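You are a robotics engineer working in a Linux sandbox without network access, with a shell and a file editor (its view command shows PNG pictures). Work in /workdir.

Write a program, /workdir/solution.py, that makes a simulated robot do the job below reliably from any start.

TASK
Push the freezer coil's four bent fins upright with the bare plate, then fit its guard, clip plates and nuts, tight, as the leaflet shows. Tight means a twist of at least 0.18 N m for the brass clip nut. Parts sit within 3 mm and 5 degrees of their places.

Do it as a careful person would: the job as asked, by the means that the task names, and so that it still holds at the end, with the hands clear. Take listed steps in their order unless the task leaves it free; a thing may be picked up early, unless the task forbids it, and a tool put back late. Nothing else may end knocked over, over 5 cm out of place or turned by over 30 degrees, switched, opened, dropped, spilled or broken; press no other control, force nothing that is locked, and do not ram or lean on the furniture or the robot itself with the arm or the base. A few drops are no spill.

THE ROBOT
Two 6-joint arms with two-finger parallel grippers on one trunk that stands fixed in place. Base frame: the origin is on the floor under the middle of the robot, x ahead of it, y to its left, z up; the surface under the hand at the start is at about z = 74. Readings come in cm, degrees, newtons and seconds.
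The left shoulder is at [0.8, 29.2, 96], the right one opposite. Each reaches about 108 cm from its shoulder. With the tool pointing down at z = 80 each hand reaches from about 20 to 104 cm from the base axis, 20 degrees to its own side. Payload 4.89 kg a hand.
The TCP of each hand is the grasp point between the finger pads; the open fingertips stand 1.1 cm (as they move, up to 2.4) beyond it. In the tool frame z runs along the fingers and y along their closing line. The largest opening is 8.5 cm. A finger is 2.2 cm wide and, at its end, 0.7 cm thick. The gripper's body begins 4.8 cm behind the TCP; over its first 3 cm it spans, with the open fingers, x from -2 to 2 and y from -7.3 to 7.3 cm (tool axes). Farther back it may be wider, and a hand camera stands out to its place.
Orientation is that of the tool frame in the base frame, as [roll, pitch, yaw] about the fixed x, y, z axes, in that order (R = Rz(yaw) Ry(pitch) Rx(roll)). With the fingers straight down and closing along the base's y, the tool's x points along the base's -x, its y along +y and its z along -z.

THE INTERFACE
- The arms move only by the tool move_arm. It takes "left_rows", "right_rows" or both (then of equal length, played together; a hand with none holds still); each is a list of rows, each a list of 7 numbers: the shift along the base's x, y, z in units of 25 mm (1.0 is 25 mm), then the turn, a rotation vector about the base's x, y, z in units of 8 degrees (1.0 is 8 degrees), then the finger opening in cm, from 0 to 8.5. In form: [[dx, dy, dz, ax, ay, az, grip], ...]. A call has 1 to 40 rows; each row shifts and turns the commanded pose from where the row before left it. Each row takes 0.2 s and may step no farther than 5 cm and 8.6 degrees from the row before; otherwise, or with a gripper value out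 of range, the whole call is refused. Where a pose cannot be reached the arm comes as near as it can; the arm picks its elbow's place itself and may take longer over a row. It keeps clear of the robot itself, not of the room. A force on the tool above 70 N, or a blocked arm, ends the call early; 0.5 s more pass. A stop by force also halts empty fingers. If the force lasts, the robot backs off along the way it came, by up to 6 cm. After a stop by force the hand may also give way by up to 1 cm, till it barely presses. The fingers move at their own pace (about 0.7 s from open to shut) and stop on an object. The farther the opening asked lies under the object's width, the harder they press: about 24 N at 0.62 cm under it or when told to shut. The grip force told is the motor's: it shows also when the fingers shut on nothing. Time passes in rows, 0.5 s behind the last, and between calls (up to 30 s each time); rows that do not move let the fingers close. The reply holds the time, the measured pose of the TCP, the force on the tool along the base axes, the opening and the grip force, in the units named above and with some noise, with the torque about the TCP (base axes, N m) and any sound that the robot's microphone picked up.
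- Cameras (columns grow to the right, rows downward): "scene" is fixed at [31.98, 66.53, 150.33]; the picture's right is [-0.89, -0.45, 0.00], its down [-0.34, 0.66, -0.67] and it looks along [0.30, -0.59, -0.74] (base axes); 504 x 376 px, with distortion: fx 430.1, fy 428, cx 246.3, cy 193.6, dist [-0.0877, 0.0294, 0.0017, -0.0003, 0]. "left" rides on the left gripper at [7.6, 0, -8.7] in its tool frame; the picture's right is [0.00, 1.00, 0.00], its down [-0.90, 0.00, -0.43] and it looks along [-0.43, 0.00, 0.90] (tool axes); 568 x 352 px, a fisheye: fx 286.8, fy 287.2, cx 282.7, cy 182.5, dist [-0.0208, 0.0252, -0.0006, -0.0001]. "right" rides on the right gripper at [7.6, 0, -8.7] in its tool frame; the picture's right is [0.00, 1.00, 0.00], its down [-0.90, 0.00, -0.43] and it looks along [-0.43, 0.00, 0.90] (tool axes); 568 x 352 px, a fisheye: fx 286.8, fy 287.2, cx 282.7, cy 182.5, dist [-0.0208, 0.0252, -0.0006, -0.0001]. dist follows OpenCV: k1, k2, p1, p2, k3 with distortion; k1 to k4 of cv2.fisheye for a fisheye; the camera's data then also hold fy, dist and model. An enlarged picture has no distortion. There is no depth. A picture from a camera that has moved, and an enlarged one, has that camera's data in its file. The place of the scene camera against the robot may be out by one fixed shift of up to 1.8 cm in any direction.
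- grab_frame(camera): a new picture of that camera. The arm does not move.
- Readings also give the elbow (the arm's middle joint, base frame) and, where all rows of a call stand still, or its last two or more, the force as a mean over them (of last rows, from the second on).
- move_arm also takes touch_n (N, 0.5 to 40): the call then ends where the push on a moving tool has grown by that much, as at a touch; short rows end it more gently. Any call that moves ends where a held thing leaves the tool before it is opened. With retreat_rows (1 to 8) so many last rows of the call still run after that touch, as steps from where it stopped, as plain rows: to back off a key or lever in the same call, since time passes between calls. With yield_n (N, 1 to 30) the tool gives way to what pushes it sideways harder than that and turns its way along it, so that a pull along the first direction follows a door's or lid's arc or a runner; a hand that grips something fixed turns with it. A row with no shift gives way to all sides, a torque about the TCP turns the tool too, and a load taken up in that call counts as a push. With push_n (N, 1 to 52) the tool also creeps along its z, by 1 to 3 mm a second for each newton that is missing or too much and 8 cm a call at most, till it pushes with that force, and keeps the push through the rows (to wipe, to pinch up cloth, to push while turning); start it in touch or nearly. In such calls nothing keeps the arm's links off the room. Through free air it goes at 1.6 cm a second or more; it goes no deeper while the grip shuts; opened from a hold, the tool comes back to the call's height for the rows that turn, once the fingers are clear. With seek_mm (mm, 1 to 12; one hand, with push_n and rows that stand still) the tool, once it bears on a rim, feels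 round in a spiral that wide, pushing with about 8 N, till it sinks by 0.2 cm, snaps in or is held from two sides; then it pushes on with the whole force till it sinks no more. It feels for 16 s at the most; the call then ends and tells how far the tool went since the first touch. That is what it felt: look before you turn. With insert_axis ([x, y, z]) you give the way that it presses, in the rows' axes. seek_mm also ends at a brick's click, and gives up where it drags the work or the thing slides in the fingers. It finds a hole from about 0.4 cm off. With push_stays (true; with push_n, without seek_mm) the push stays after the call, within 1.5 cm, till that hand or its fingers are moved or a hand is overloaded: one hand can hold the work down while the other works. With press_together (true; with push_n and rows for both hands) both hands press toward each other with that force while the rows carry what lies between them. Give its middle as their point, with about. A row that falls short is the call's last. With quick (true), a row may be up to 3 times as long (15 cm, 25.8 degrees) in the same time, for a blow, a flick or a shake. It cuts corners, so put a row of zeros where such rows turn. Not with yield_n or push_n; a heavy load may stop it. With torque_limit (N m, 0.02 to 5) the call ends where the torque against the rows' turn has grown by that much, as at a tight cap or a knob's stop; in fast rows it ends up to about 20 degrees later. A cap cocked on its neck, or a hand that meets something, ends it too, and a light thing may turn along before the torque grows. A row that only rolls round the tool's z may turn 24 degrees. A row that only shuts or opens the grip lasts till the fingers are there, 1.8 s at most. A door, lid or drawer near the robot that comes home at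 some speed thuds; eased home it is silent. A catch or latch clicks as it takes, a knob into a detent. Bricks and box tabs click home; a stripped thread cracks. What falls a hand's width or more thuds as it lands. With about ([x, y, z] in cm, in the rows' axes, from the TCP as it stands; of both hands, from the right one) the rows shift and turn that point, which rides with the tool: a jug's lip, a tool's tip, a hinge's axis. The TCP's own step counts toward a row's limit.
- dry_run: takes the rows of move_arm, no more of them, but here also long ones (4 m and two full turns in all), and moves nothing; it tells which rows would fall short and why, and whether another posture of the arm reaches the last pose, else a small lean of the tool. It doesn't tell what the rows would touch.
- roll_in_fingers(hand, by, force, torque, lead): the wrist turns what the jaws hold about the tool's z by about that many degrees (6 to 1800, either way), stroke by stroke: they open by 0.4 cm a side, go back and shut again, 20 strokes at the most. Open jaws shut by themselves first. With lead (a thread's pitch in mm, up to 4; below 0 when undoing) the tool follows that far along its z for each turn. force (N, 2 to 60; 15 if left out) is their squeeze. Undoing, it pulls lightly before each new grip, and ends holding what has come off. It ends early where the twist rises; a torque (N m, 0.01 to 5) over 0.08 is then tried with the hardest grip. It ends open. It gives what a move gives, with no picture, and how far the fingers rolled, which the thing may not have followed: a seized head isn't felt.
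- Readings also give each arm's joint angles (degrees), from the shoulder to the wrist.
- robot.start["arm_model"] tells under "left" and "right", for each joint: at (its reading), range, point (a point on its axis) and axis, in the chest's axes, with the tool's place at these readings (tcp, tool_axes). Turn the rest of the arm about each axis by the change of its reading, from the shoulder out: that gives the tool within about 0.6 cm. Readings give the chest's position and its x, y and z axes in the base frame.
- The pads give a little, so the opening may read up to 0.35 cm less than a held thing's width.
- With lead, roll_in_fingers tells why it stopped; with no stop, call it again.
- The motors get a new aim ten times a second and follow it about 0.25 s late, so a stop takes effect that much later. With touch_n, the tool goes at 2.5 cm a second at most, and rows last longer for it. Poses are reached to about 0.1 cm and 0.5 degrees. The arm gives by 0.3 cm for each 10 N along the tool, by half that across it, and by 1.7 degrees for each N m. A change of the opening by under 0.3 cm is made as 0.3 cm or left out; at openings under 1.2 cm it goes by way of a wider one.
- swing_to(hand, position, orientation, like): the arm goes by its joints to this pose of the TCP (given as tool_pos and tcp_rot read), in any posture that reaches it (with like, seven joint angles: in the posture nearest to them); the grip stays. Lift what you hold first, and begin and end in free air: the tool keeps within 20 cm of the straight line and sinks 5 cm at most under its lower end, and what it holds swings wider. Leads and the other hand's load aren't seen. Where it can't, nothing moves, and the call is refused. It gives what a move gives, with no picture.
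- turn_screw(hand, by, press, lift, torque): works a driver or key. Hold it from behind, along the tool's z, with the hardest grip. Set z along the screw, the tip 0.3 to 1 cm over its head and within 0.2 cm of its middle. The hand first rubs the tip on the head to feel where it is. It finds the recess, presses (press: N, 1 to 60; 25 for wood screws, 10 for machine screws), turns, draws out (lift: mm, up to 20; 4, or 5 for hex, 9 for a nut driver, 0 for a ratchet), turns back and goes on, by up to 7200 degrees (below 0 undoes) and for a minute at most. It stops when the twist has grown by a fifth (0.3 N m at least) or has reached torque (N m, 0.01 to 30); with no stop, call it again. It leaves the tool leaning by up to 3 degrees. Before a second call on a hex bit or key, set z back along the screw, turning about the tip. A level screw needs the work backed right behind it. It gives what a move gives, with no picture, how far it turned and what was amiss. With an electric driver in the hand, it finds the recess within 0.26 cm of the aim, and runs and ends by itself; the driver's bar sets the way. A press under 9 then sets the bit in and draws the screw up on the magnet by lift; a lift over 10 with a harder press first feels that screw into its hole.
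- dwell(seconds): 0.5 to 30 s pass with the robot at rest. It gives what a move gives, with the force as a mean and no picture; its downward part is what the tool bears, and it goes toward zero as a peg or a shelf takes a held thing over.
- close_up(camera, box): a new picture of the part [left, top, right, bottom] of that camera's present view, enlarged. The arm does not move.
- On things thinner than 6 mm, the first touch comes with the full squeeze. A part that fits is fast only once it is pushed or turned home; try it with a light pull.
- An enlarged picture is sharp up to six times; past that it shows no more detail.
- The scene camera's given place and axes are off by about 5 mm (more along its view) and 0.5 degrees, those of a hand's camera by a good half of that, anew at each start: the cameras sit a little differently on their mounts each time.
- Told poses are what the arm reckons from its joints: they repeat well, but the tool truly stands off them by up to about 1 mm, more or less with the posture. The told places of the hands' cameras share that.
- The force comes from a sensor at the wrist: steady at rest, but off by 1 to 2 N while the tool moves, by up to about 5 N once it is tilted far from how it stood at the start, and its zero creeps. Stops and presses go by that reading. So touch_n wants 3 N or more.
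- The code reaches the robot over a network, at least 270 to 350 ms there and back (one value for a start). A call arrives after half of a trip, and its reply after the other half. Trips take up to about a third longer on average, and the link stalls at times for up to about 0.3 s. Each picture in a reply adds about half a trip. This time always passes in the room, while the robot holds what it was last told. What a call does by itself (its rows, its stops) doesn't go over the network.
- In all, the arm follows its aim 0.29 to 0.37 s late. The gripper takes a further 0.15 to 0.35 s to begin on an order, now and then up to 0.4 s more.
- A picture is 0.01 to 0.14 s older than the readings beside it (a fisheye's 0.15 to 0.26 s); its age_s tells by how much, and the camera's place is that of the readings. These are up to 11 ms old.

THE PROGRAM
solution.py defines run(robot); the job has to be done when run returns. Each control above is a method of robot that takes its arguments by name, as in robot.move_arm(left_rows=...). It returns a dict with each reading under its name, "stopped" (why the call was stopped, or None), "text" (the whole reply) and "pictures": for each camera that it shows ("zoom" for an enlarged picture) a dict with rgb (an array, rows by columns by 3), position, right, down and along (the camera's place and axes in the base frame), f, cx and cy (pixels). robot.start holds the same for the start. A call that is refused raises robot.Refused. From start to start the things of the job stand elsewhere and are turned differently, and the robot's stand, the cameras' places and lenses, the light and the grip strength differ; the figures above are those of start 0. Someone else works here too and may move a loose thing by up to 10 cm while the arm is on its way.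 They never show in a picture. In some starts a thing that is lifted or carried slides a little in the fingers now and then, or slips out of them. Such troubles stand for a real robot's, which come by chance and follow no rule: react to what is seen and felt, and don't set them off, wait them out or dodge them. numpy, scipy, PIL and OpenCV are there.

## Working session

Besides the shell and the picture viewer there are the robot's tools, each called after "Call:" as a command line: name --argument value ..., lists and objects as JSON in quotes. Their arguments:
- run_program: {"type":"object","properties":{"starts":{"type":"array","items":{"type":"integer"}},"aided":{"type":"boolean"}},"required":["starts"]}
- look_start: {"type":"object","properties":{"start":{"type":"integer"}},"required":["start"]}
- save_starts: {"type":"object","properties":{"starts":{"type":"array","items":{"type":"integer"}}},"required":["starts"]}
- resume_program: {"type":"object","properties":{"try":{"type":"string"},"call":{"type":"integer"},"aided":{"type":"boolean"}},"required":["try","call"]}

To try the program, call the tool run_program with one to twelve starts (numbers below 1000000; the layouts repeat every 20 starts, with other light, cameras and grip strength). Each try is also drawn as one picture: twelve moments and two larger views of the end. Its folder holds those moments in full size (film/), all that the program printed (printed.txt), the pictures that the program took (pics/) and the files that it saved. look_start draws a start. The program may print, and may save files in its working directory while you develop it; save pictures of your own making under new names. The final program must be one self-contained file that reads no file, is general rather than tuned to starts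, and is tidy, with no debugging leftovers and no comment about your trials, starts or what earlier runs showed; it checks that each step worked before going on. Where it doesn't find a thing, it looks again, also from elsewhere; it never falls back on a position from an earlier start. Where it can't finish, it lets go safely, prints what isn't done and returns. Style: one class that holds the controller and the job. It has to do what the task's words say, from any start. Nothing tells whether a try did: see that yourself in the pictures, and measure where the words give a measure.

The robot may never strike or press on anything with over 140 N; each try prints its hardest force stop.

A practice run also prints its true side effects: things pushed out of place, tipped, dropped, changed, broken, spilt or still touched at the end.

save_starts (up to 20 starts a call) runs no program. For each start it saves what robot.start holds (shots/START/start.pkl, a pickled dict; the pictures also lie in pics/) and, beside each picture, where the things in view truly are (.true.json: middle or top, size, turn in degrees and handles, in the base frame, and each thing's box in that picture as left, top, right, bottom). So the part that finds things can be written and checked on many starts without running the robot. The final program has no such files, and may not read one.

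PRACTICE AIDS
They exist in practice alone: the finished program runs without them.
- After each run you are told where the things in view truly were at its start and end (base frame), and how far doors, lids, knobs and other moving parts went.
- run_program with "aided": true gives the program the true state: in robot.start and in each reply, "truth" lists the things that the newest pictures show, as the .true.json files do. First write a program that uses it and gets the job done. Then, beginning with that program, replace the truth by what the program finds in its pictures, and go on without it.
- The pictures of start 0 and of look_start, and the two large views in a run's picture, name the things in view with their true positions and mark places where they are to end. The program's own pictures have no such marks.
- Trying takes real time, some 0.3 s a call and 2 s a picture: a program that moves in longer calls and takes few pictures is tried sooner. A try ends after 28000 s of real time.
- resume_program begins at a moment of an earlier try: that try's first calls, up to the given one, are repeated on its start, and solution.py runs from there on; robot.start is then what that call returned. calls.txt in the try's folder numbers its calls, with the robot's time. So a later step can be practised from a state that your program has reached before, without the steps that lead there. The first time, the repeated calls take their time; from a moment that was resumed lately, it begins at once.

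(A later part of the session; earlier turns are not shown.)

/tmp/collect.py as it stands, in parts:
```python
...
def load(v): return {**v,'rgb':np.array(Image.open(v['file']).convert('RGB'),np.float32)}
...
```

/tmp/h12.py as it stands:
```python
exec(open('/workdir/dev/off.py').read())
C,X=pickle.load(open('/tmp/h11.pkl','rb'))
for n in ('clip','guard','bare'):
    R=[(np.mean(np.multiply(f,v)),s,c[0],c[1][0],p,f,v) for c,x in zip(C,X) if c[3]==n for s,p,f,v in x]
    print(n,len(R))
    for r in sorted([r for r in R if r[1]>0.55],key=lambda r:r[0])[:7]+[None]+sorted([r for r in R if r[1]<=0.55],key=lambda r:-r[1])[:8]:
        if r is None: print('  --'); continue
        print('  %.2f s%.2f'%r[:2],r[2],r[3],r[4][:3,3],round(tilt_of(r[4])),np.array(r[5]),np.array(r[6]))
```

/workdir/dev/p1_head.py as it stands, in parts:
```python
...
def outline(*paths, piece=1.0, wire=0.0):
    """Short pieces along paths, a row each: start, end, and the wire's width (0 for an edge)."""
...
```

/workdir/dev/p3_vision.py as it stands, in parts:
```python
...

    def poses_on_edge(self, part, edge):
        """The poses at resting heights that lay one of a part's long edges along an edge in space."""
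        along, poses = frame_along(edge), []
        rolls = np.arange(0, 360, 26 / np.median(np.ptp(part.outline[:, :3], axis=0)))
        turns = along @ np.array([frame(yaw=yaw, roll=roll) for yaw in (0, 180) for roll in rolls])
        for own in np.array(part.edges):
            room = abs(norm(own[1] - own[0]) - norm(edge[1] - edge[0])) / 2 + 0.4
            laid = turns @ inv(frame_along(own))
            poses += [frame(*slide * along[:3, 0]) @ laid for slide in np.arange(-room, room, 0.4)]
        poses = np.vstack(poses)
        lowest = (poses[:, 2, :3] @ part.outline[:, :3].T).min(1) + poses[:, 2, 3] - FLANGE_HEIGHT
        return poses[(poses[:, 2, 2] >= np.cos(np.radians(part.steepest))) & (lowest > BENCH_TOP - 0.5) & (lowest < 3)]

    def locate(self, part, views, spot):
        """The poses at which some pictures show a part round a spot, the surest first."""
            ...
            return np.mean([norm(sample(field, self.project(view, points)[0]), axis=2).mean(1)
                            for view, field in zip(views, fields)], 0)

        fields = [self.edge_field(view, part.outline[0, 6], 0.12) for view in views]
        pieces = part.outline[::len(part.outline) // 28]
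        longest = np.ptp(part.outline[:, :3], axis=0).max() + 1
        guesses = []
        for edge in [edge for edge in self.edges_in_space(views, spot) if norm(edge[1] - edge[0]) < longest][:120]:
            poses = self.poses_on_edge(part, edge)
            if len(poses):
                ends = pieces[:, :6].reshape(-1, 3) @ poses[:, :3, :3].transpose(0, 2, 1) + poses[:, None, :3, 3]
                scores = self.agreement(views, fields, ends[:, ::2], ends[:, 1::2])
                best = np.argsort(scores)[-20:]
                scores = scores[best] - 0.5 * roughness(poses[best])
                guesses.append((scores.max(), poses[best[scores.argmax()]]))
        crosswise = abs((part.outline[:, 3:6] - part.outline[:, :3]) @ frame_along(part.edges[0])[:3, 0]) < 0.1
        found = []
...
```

```bash
cd /workdir && python3 - <<'EOF'
p='dev/p3_vision.py'; s=open(p).read()
a='''    def poses_on_edge(self, part, edge):
        """The poses at resting heights that lay one of a part's long edges along an edge in space."""
'''
b='''    def poses_on_edge(self, part, edge, views):
        """The poses at resting heights that lay one of a part's long edges along an edge in space.

        Those that most views would show edge on are left out, since any line matches them.
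        """
'''
assert a in s; s=s.replace(a,b)
a='''        poses = np.vstack(poses)
        lowest'''
b='''        poses = np.vstack(poses)
        rays = np.transpose([view["camera"][:3, 3] - along[:3, 3] for view in views])
        faces = poses[:, :3, np.ptp(part.outline[:, :3], axis=0).argmin()]
        poses = poses[np.median(abs(faces @ rays) / norm(rays, axis=0), axis=1) > 0.2]
        lowest'''
assert a in s; s=s.replace(a,b)
s=s.replace("poses = self.poses_on_edge(part, edge)","poses = self.poses_on_edge(part, edge, views)")
open(p,'w').write(s)
EOF
cp /tmp/h11.pkl /tmp/h11_old.pkl; OMP_NUM_THREADS=1 timeout 1500 python3 /tmp/h11.py; python3 /tmp/h12.py
cat > /tmp/h13.py <<'EOF'
exec(open('/workdir/dev/off.py').read())
C,X=pickle.load(open('/tmp/h11.pkl','rb'));_,Y=pickle.load(open('/tmp/h11_old.pkl','rb'))
for c,x,y in zip(C,X,Y):
    a=[e for e in x if e[0]>.55]; b=[e for e in y if e[0]>.55 and np.mean(np.multiply(e[2],e[3]))>.25]
    if len(a)!=len(b) or (a and abs(a[0][0]-b[0][0])>.03): print(c[0],c[1],c[3],c[4],[round(float(e[0]),2) for e in x],[round(float(e[0]),2) for e in b])
for n in ('clip','guard','bare'): print(n,np.sort([x[0][0] if x else 0 for c,x in zip(C,X) if c[3]==n])[:14])
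EOF
python3 /tmp/h13.py
```

```text
117
clip 117
  0.82 s0.86 025_start119 78 [ -0.05 -30.19  -3.61] 26 [0.67 1.   0.79] [1. 1. 1.]
  0.82 s0.85 037_start220 41 [  0.62 -25.04  -5.37] 25 [0.99 0.65 0.82] [1. 1. 1.]
  0.84 s0.87 037_start220 59 [  0.62 -25.1   -5.37] 25 [0.99 0.7  0.84] [1. 1. 1.]
  0.86 s0.93 018_start71 51 [-4.8   7.45  0.7 ] 3 [0.94 0.82 0.83] [1. 1. 1.]
  0.87 s0.90 037_start233 50 [  2.55 -25.17  -3.71] 10 [0.76 0.98 0.87] [1. 1. 1.]
  0.87 s0.85 018_start71 66 [  4.22 -11.3    0.86] 3 [0.85 0.9  0.86] [1. 1. 1.]
  0.87 s0.82 033_start209 23 [  3.99 -24.96  -6.76] 4 [0.93 0.9  0.79] [1. 1. 1.]
  --
  0.49 s0.48 037_start228 34 [-18.79 -22.91  -2.24] 6 [0.61 0.7  0.94] [0.88 0.96 0.28]
  0.47 s0.47 037_start233 64 [ 23.35 -21.24   2.72] 62 [0.75 0.65 0.97] [0.5  0.47 0.76]
  0.49 s0.43 025_start115 44 [-18.65 -27.26  -2.45] 9 [0.65 0.58 0.94] [1.   1.   0.25]
  0.60 s0.42 025_start115 53 [ 19.71 -20.07   1.68] 60 [0.63 0.68 0.96] [0.83 0.82 0.75]
  0.51 s0.41 025_start115 44 [ 19.83 -20.02   1.7 ] 59 [0.64 0.68 0.97] [0.83 0.82 0.46]
  0.59 s0.40 018_start71 66 [-15.29 -11.04   1.97] 12 [0.56 0.59 0.97] [0.99 0.94 0.68]
  0.33 s0.39 025_start125 58 [  8.93 -10.98   0.57] 22 [0.65 0.92 0.49] [0.22 0.56 0.68]
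  0.87 s0.38 038_start224 65 [-19.22 -30.41  -7.74] 2 [0.87 0.78 0.98] [1.   0.99 1.  ]
guard 100
  0.11 s0.56 037_start220 18 [-0.57  8.41  0.09] 39 [0.61 0.   0.23] [0.4  0.95 0.33]
  0.11 s0.56 025_start115 35 [-0.57  8.42  0.05] 39 [0.61 0.   0.23] [0.4  0.95 0.35]
  0.73 s0.58 037_start224 25 [ 0.3  26.08 -4.57] 24 [0.53 0.97 0.71] [1.   1.   0.98]
  0.79 s0.89 037_start224 25 [-1.26 21.1  -2.34] 24 [0.6  0.99 0.78] [1. 1. 1.]
  0.80 s0.60 037_start224 25 [-2.82 16.13 -0.11] 24 [0.66 0.98 0.84] [1.   0.94 0.98]
  0.81 s0.94 037_start228 25 [-2.1  23.37 -3.07] 22 [0.63 0.99 0.8 ] [1. 1. 1.]
  0.87 s0.57 025_start114 42 [-3.04 41.53 -7.18] 5 [0.76 0.97 0.89] [1. 1. 1.]
  --
  0.11 s0.54 037_start230 18 [-0.97  8.5   0.18] 39 [0.61 0.   0.23] [0.41 0.97 0.3 ]
  0.89 s0.53 037_start233 18 [-8.13 26.58 -6.75] 1 [0.91 0.83 0.97] [1.   1.   0.97]
  0.91 s0.52 018_start71 35 [ 3.26 26.58 -6.79] 0 [0.96 0.88 0.88] [1. 1. 1.]
  0.90 s0.52 025_start125 40 [ 3.17 26.61 -6.88] 1 [0.96 0.88 0.88] [1. 1. 1.]
  0.89 s0.51 025_start119 47 [-8.17 26.58 -6.84] 1 [0.91 0.83 0.97] [1.   1.   0.97]
  0.91 s0.51 025_start117 35 [ 2.8  26.59 -6.81] 0 [0.96 0.88 0.89] [1. 1. 1.]
  0.91 s0.51 025_start117 35 [ 2.8  26.59 -6.81] 0 [0.96 0.88 0.89] [1. 1. 1.]
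  0.91 s0.50 025_start106 35 [ 2.88 26.62 -6.77] 0 [0.95 0.88 0.89] [1. 1. 1.]
bare 70
  0.39 s0.65 022_start100 22 [ -1.23 -18.23  -6.61] 26 [0.74 0.08 0.36] [1. 1. 1.]
  0.48 s0.64 020_start87 27 [-5.46 -3.92 -1.85] 27 [0.91 0.16 0.59] [0.76 1.   1.  ]
  0.69 s0.60 022_start101 22 [ -4.91 -21.52  -4.04] 90 [0.85 0.93 0.76] [0.92 0.88 0.62]
  0.74 s0.56 023_start102 29 [ -4.55 -30.48  -4.16] 89 [0.99 0.71 0.79] [0.85 0.82 1.  ]
  0.75 s0.63 023_start102 39 [ -4.22 -30.46  -3.85] 91 [1.   0.73 0.78] [0.85 0.85 1.  ]
  0.79 s0.72 022_start104 22 [ -4.19 -30.47  -4.12] 90 [1.   0.74 0.8 ] [0.94 0.83 1.  ]
  0.79 s0.72 022_start100 22 [ -4.15 -30.49  -4.08] 90 [1.   0.74 0.8 ] [0.97 0.8  1.  ]
  --
  0.67 s0.52 022_start101 22 [ -4.81 -30.49  -4.05] 90 [0.93 0.85 0.76] [0.98 0.88 0.47]
  0.67 s0.51 022_start101 22 [ -4.81 -30.49  -4.05] 90 [0.93 0.85 0.76] [0.98 0.88 0.47]
  0.82 s0.47 022_start101 22 [-15.22  -6.56  -7.38] 88 [0.72 0.9  0.94] [0.86 1.   1.  ]
  0.43 s0.46 020_start87 21 [-5.51 -4.24 -2.07] 32 [0.86 0.   0.45] [0.98 1.   1.  ]
  0.72 s0.46 024_start104 37 [ -4.49 -30.51  -4.15] 89 [1.   0.72 0.79] [0.79 0.82 1.  ]
  0.73 s0.44 023_start102 19 [ -5.89 -26.1    3.27] 92 [0.94 0.76 0.7 ] [1.  1.  0.7]
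  0.72 s0.42 024_start104 37 [ -4.66 -30.5   -4.06] 90 [1.   0.72 0.79] [0.79 0.82 1.  ]
  0.90 s0.42 022_start101 34 [ -2.8  -16.55  -7.26] 89 [0.85 0.98 0.88] [1. 1. 1.]
025_start115 [35, 36, 37] guard 5 [0.92, 0.58, 0.58, 0.56, 0.44, 0.39, 0.36] [0.92, 0.58, 0.58]
037_start220 [18, 19, 20] guard 4 [0.89, 0.56, 0.45, 0.37, 0.36] [0.89]
clip [0.7  0.7  0.71 0.72 0.73 0.73 0.73 0.73 0.73 0.73 0.74 0.75 0.78 0.79]
guard [0.89 0.89 0.89 0.9  0.9  0.91 0.91 0.91 0.91 0.91 0.92 0.92 0.92 0.92]
bare [0.46 0.79 0.79 0.81 0.82 0.85 0.85 0.89 0.89 0.89 0.9  0.9  0.9  0.9 ]
```

```bash
cd /workdir && python3 dev/final.py && python3 -c "import solution" && cp solution.py /tmp/final_045.py && cat dev/p5_fins.py dev/p4_coil.py
```

```text
lines 1354 longest 120 over 120: []
unused ['__init__']
    # ---- The bare plate

    def standing_plate(self):
        """The bare plate's pose if it is seen standing in its slot, else None."""
        standing = self.coil["right"] @ SLOT @ frame(z=-SLOT_DEPTH, roll=-1)
        showing = PLATE_RIM[PLATE_RIM[:, (2, 5)].min(1) > SLOT_DEPTH]
        views = [self.visit("right", corners(standing, showing, 1.5), 24, yaw, 25, 22, 102) for yaw in (-50, 50)]
        plate, share = self.fit(views, showing, standing, (0.3, 0.2, 0.1, 2, 1, 1), (0.6, 0.3, 0.15))
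        return plate if share > 0.38 else None

    def glide(self, *plates, speed=2.5):
        """Takes the bare plate through some poses, stopping if it meets something or slides in the fingers."""
        opening = self.opening("right")
        for plate in plates:
            stopped = self.move("right", plate @ inv(self.held), speed, touch_n=4)
            if stopped or abs(self.opening("right") - opening) > 0.11:
                raise Unfinished("the bare plate met something or slid in the fingers")

    def insert_bare_plate(self):
        """Feels for the slot with the bare plate's tip, and leaves the plate in it."""
        def tip(across, height):
            return slot @ frame(0, across, height) @ inv(self.held)

        slot = self.coil["right"] @ SLOT
        self.travel("right", tip(0.8, 4))
        self.glide(slot @ frame(0, 0.8, 1.5))
        if self.part is FALLEN_PLATE:
            self.sight_held()
        view = self.look("right", corners(slot, HOLDER))
        slot, _ = self.fit([view], HOLDER, slot, (0.2, 0.2, 0.02, 0.01, 0.01, 0.5), (0.4, 0.2, 0.1))
        short = self.lower("right", tip(0.8, 0), 0.6)
        if self.state["stopped"]:
            self.held = self.held @ frame(z=-short)
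            self.go("right", tip(0.8, 0.5), 3)
            for across in sorted(np.arange(-0.6, 0.61, 0.04), key=abs):
                self.go("right", tip(across, 0.5), 3)
                entered = self.lower("right", tip(across, -0.7), 0) < 0.15
                if entered and self.lower("right", tip(across, -SLOT_DEPTH)) < 2:
                    return self.release("right", self.part.opening, 9)
                self.go("right", tip(across, 0.5), 3)
        raise Unfinished("the bare plate did not go back into its slot")

    def stand_bare_plate(self, plate):
        """Takes the fallen bare plate by its edges, and stands it in its slot or lays it where that is easier."""
        place = self.take(FALLEN_PLATE, plate, [SLOT @ frame(z=-SLOT_DEPTH)], PLATE_RESTS)
        if tilt_of(place) < 45:
            self.insert_bare_plate()
        else:
            self.set_down(place, [(0, 3), (0, 2.5)], 5.0)

    def take_bare_plate(self, plate):
        """Takes the bare plate by its upper end and draws it up to above the coil."""
        self.travel("right", plate @ BLADE_HOLD @ frame(z=-7), 102)
        self.pick(BARE_PLATE, plate, plate @ BLADE_HOLD)
        self.shift("right", (0, 0, max(1, FLANGE_HEIGHT + BLADE_CLEARANCE - 2.5 - plate[2, 3])), 3)

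    def sight_blade(self):
        """Corrects the blade's place across the fingers, from its dark edge-on shape against a flange."""
        plate = self.tool("right") @ self.held
        view = self.look("right", carry(plate, [(-2, y, z) for y in (-1, 1) for z in (-1, 7.5)]))
        grey = cv2.GaussianBlur(np.log(view["rgb"] + 25), (0, 0), 1.2)
        slopes = np.gradient(grey, axis=1)
        side = np.sign((inv(plate) @ view["camera"] @ self.mount["right"])[1, 3])
        sides = np.array([np.linspace((-2, -0.05 * side, 0.5), (-2, -0.05 * side, 7), 20),
                          np.linspace((-1.5, 0.05 * side, 0), (1.4, 0.05 * side, 0), 20)])
        tries = [frame(0, y, 11, roll=roll) @ frame(z=-11)
                 for y in np.arange(-0.15, 0.16, 0.03) for roll in np.arange(-3, 3.01, 0.06)]
        pixels, _ = self.project(view, np.array([carry(plate @ step, sides) for step in tries]))
        edges = side * sample(slopes, pixels).mean(axis=(2, 3))
        contrast = edges[:, 1] - edges[:, 0]
        self.held = self.held @ tries[contrast.argmax()]

    def watch_blade(self):
        """Corrects the blade's place along the fingers' faces by the left camera. Returns whether it sits well."""
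        tool = self.coil["left"] @ inv(self.coil["right"]) @ self.tool("right")
        plate = tool @ self.held @ frame(z=-1.5)
        view = self.look("left", corners(plate, BARE_PLATE.outline, 3))
        face = BARE_PLATE.outline[:, (0, 2, 1, 3, 5, 4, 6)]
        plate = self.search(view, face, plate @ frame(roll=90), (3.5, 3), range(-18, 19), 0.08)[0][1] @ frame(roll=-90)
        plate, share = self.fit([view], BARE_PLATE.outline, plate, (0.5, 0.01, 0.5, 0.05, 3, 0.05), (0.4, 0.15))
        if share > 0.4:
            self.held = inv(tool) @ plate
        slip = self.held @ BLADE_HOLD
        return share > 0.4 and norm(slip[:3, 3]) < 0.9 and tilt_of(slip) < 6

    def measure_blade(self):
        """Shows the bare plate to both cameras over the left flange, to learn how it sits in the fingers."""
        coil = self.coil["right"]
        tip = inv(coil) @ self.tool("right") @ self.held
        self.glide(*[coil @ stop for stop in BLADE_ROUTE if stop[1, 3] > tip[1, 3] - 0.5],
                   coil @ BLADE_SPOT @ frame(z=2.2, pitch=-10, roll=8))
        self.sight_blade()
        if not self.watch_blade():
            raise Unfinished("the bare plate slid in the fingers")

    def regrip_blade(self):
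        """Stands the bare plate on its tip between loose fingers, and grips it anew."""
        if not self.holding():
            raise Unfinished("the bare plate slipped out of the fingers")
        spot = self.coil["right"] @ BLADE_SPOT
        self.travel("right", spot @ frame(z=5.5) @ BLADE_HOLD)
        self.watch_blade()
        self.go("right", spot @ frame(z=2.5) @ inv(self.held), 4)
        self.lower("right", spot @ inv(self.held), 3)
        self.set_grip("right", 1.4)
        self.go("right", spot @ BLADE_HOLD, 2.5)
        self.set_grip("right", 0.0)
        self.held = inv(BLADE_HOLD)

    # ---- The fins

    def bent_flaps(self):
        """The flaps whose tops the left camera does not see in line with their fins."""
        view = self.look("left", corners(self.coil["left"], FINS))
        coil, _ = self.fit([view], FINS, self.coil["left"], [0.1] * 6, (0.2, 0.1))
        bent = []
        for x, y, side in FLAPS:
            flap, share = self.fit([view], FLAP, coil @ frame(x, y), (0.01, 0.3, 0.01, 0.01, 0.01, 0.01), (0.25, 0.1))
            if share < 0.6 or abs((inv(coil) @ flap)[1, 3] - y) > 0.06:
                bent.append((x, y, side))
        return bent

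    def push_flap(self, x, y, side, press):
        """Slips the blade in behind a flap, and pushes till it also meets the straight part of the fin."""
        def blade(along, across, z=-1.15):
            return self.coil["right"] @ frame(x - np.sign(x) * along, y + side * across, z)

        self.glide(self.coil["right"] @ BLADE_ROUTE[-1], blade(5.2, 0.5, BLADE_CLEARANCE))
        self.glide(blade(5.2, 0.5), speed=1.5)
        self.move("right", blade(5.2, 0.92) @ inv(self.held), 1.0)
        self.glide(blade(1.4, 0.92), speed=1.5)
        self.move("right", blade(1.4, 0.085 - press) @ inv(self.held), 0.6)
        self.move("right", blade(1.4, 0.5) @ inv(self.held), 1.5)
        self.glide(blade(1.4, 0.5, BLADE_CLEARANCE))

    def push_flaps(self):
        """Pushes the flaps till they are seen upright, a little farther each round."""
        for press in (0.25, 0.33, 0.41):
            for flap in self.bent:
                self.measure_blade()
                self.push_flap(*flap, press)
            self.measure_blade()
            self.glide(*[self.coil["right"] @ stop for stop in BLADE_ROUTE[::-1]])
            self.bent = self.bent_flaps()
            if not self.bent:
                break

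    def straighten_fins(self):
        plate = self.standing_plate()
        if plate is None:
            plate = self.find(BARE_PLATE, STANDS)[0]
            if tilt_of(plate) > 60 or self.awkwardness("right", plate @ BLADE_HOLD, BARE_PLATE.opening) > 3:
                return self.stand_bare_plate(plate)
        self.take_bare_plate(plate)
        watch = self.view_pose(carry(self.coil["left"], (-1, 12.6, 7)), 38, yaw_of(self.coil["left"]) - 90, 33, 10)
        self.travel("left", self.within_reach("left", watch), 110, 10)
        if not self.watch_blade():
            self.regrip_blade()
        for _ in range(5):
            with suppress(Unfinished):
                self.push_flaps()
                return self.insert_bare_plate()
            self.regrip_blade()
        self.insert_bare_plate()

    def fins_done(self):
        return not self.bent and self.standing_plate() is not None

    # ---- The coil

    def spot_coil(self, hand):
        """The coil's rough pose, from high above the bench."""
        for x, y in ((44, 0), (58, 0), (44, 25), (44, -25), (58, 25), (58, -25), (34, 0)):
            self.travel(hand, self.within_reach(hand, frame(x, y, 114) @ DOWN), 105, 10)
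            view = self.look(hand)
            plane = frame(x + 14, y, FLANGE_HEIGHT)
            for _, pose in self.search(view, FLANGES, plane, (26, 26), np.arange(-44, 45, 2.0), 0.25, 2):
                near = self.look(hand, corners(pose, FLANGES, 2))
                pose, share = self.fit([near], FLANGES, pose, (1, 1, 1, 0.5, 0.5, 2), (0.8, 0.4, 0.2))
                if share > 0.6 and self.fit([near], FINS, pose, [0.05] * 6, (0.15,))[1] > 0.3:
                    return pose
        raise Unfinished("the coil was not found")

    def survey(self, hand):
        """Measures the coil's pose and the camera's seat from views all round."""
        coil = next(iter(self.coil.values())) if self.coil else self.spot_coil(hand)
        views = []
        for side, yaw, pitch, distance in ((0, 0, 0, 33), (-10, 0, 0, 23), (10, 0, 0, 23), (0, 30, 15, 28),
                                           (0, 85, 0, 30), (0, 0, -18, 30), (0, -85, 0, 30)):
            goal = self.view_pose(carry(coil, (0, side, 0)), distance, yaw_of(coil) + yaw, pitch)
            self.travel(hand, self.within_reach(hand, goal), 94, 10)
            views.append(self.look(hand, corners(coil, FLANGES, 1.5)))
            level = frame(*coil[:2, 3], FLANGE_HEIGHT, yaw_of(coil))
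            if len(views) == 1:
                level = self.search(views[0], FLANGES, level, (2.5, 2.5), np.arange(-3, 3.1), 0.15)[0][1]
            coil, _ = self.fit(views, FLANGES, level, (1, 1, 0.2, 0.1, 0.1, 1), (0.6, 0.3), True)
        coil, share = self.fit(views, COIL, coil, (1, 1, 0.2, 0.1, 0.1, 1), (0.15, 0.1), True)
        if share < 0.6:
            raise Unfinished(f"the coil could not be measured with the {hand} camera")
        self.coil[hand] = coil
        self.bias[hand] = inv(self.slide_coil(views[0])[0]) @ coil

    def knows_coil(self, hand):
        return hand in self.coil

    def slide_coil(self, view):
        return self.fit([view], FLANGES, self.coil[view["hand"]], (0.5, 0.5, 0.001, 0.001, 0.001, 1), (0.3, 0.15, 0.1))

    def check_coil(self, hand):
        """Follows the coil if it has shifted since it was measured."""
        coil, share = self.slide_coil(self.visit(hand, corners(self.coil[hand], FLANGES, 1.5), 33, height=94))
        if share > 0.5:
            self.coil[hand] = coil @ self.bias[hand]
        else:
            self.survey(hand)
```

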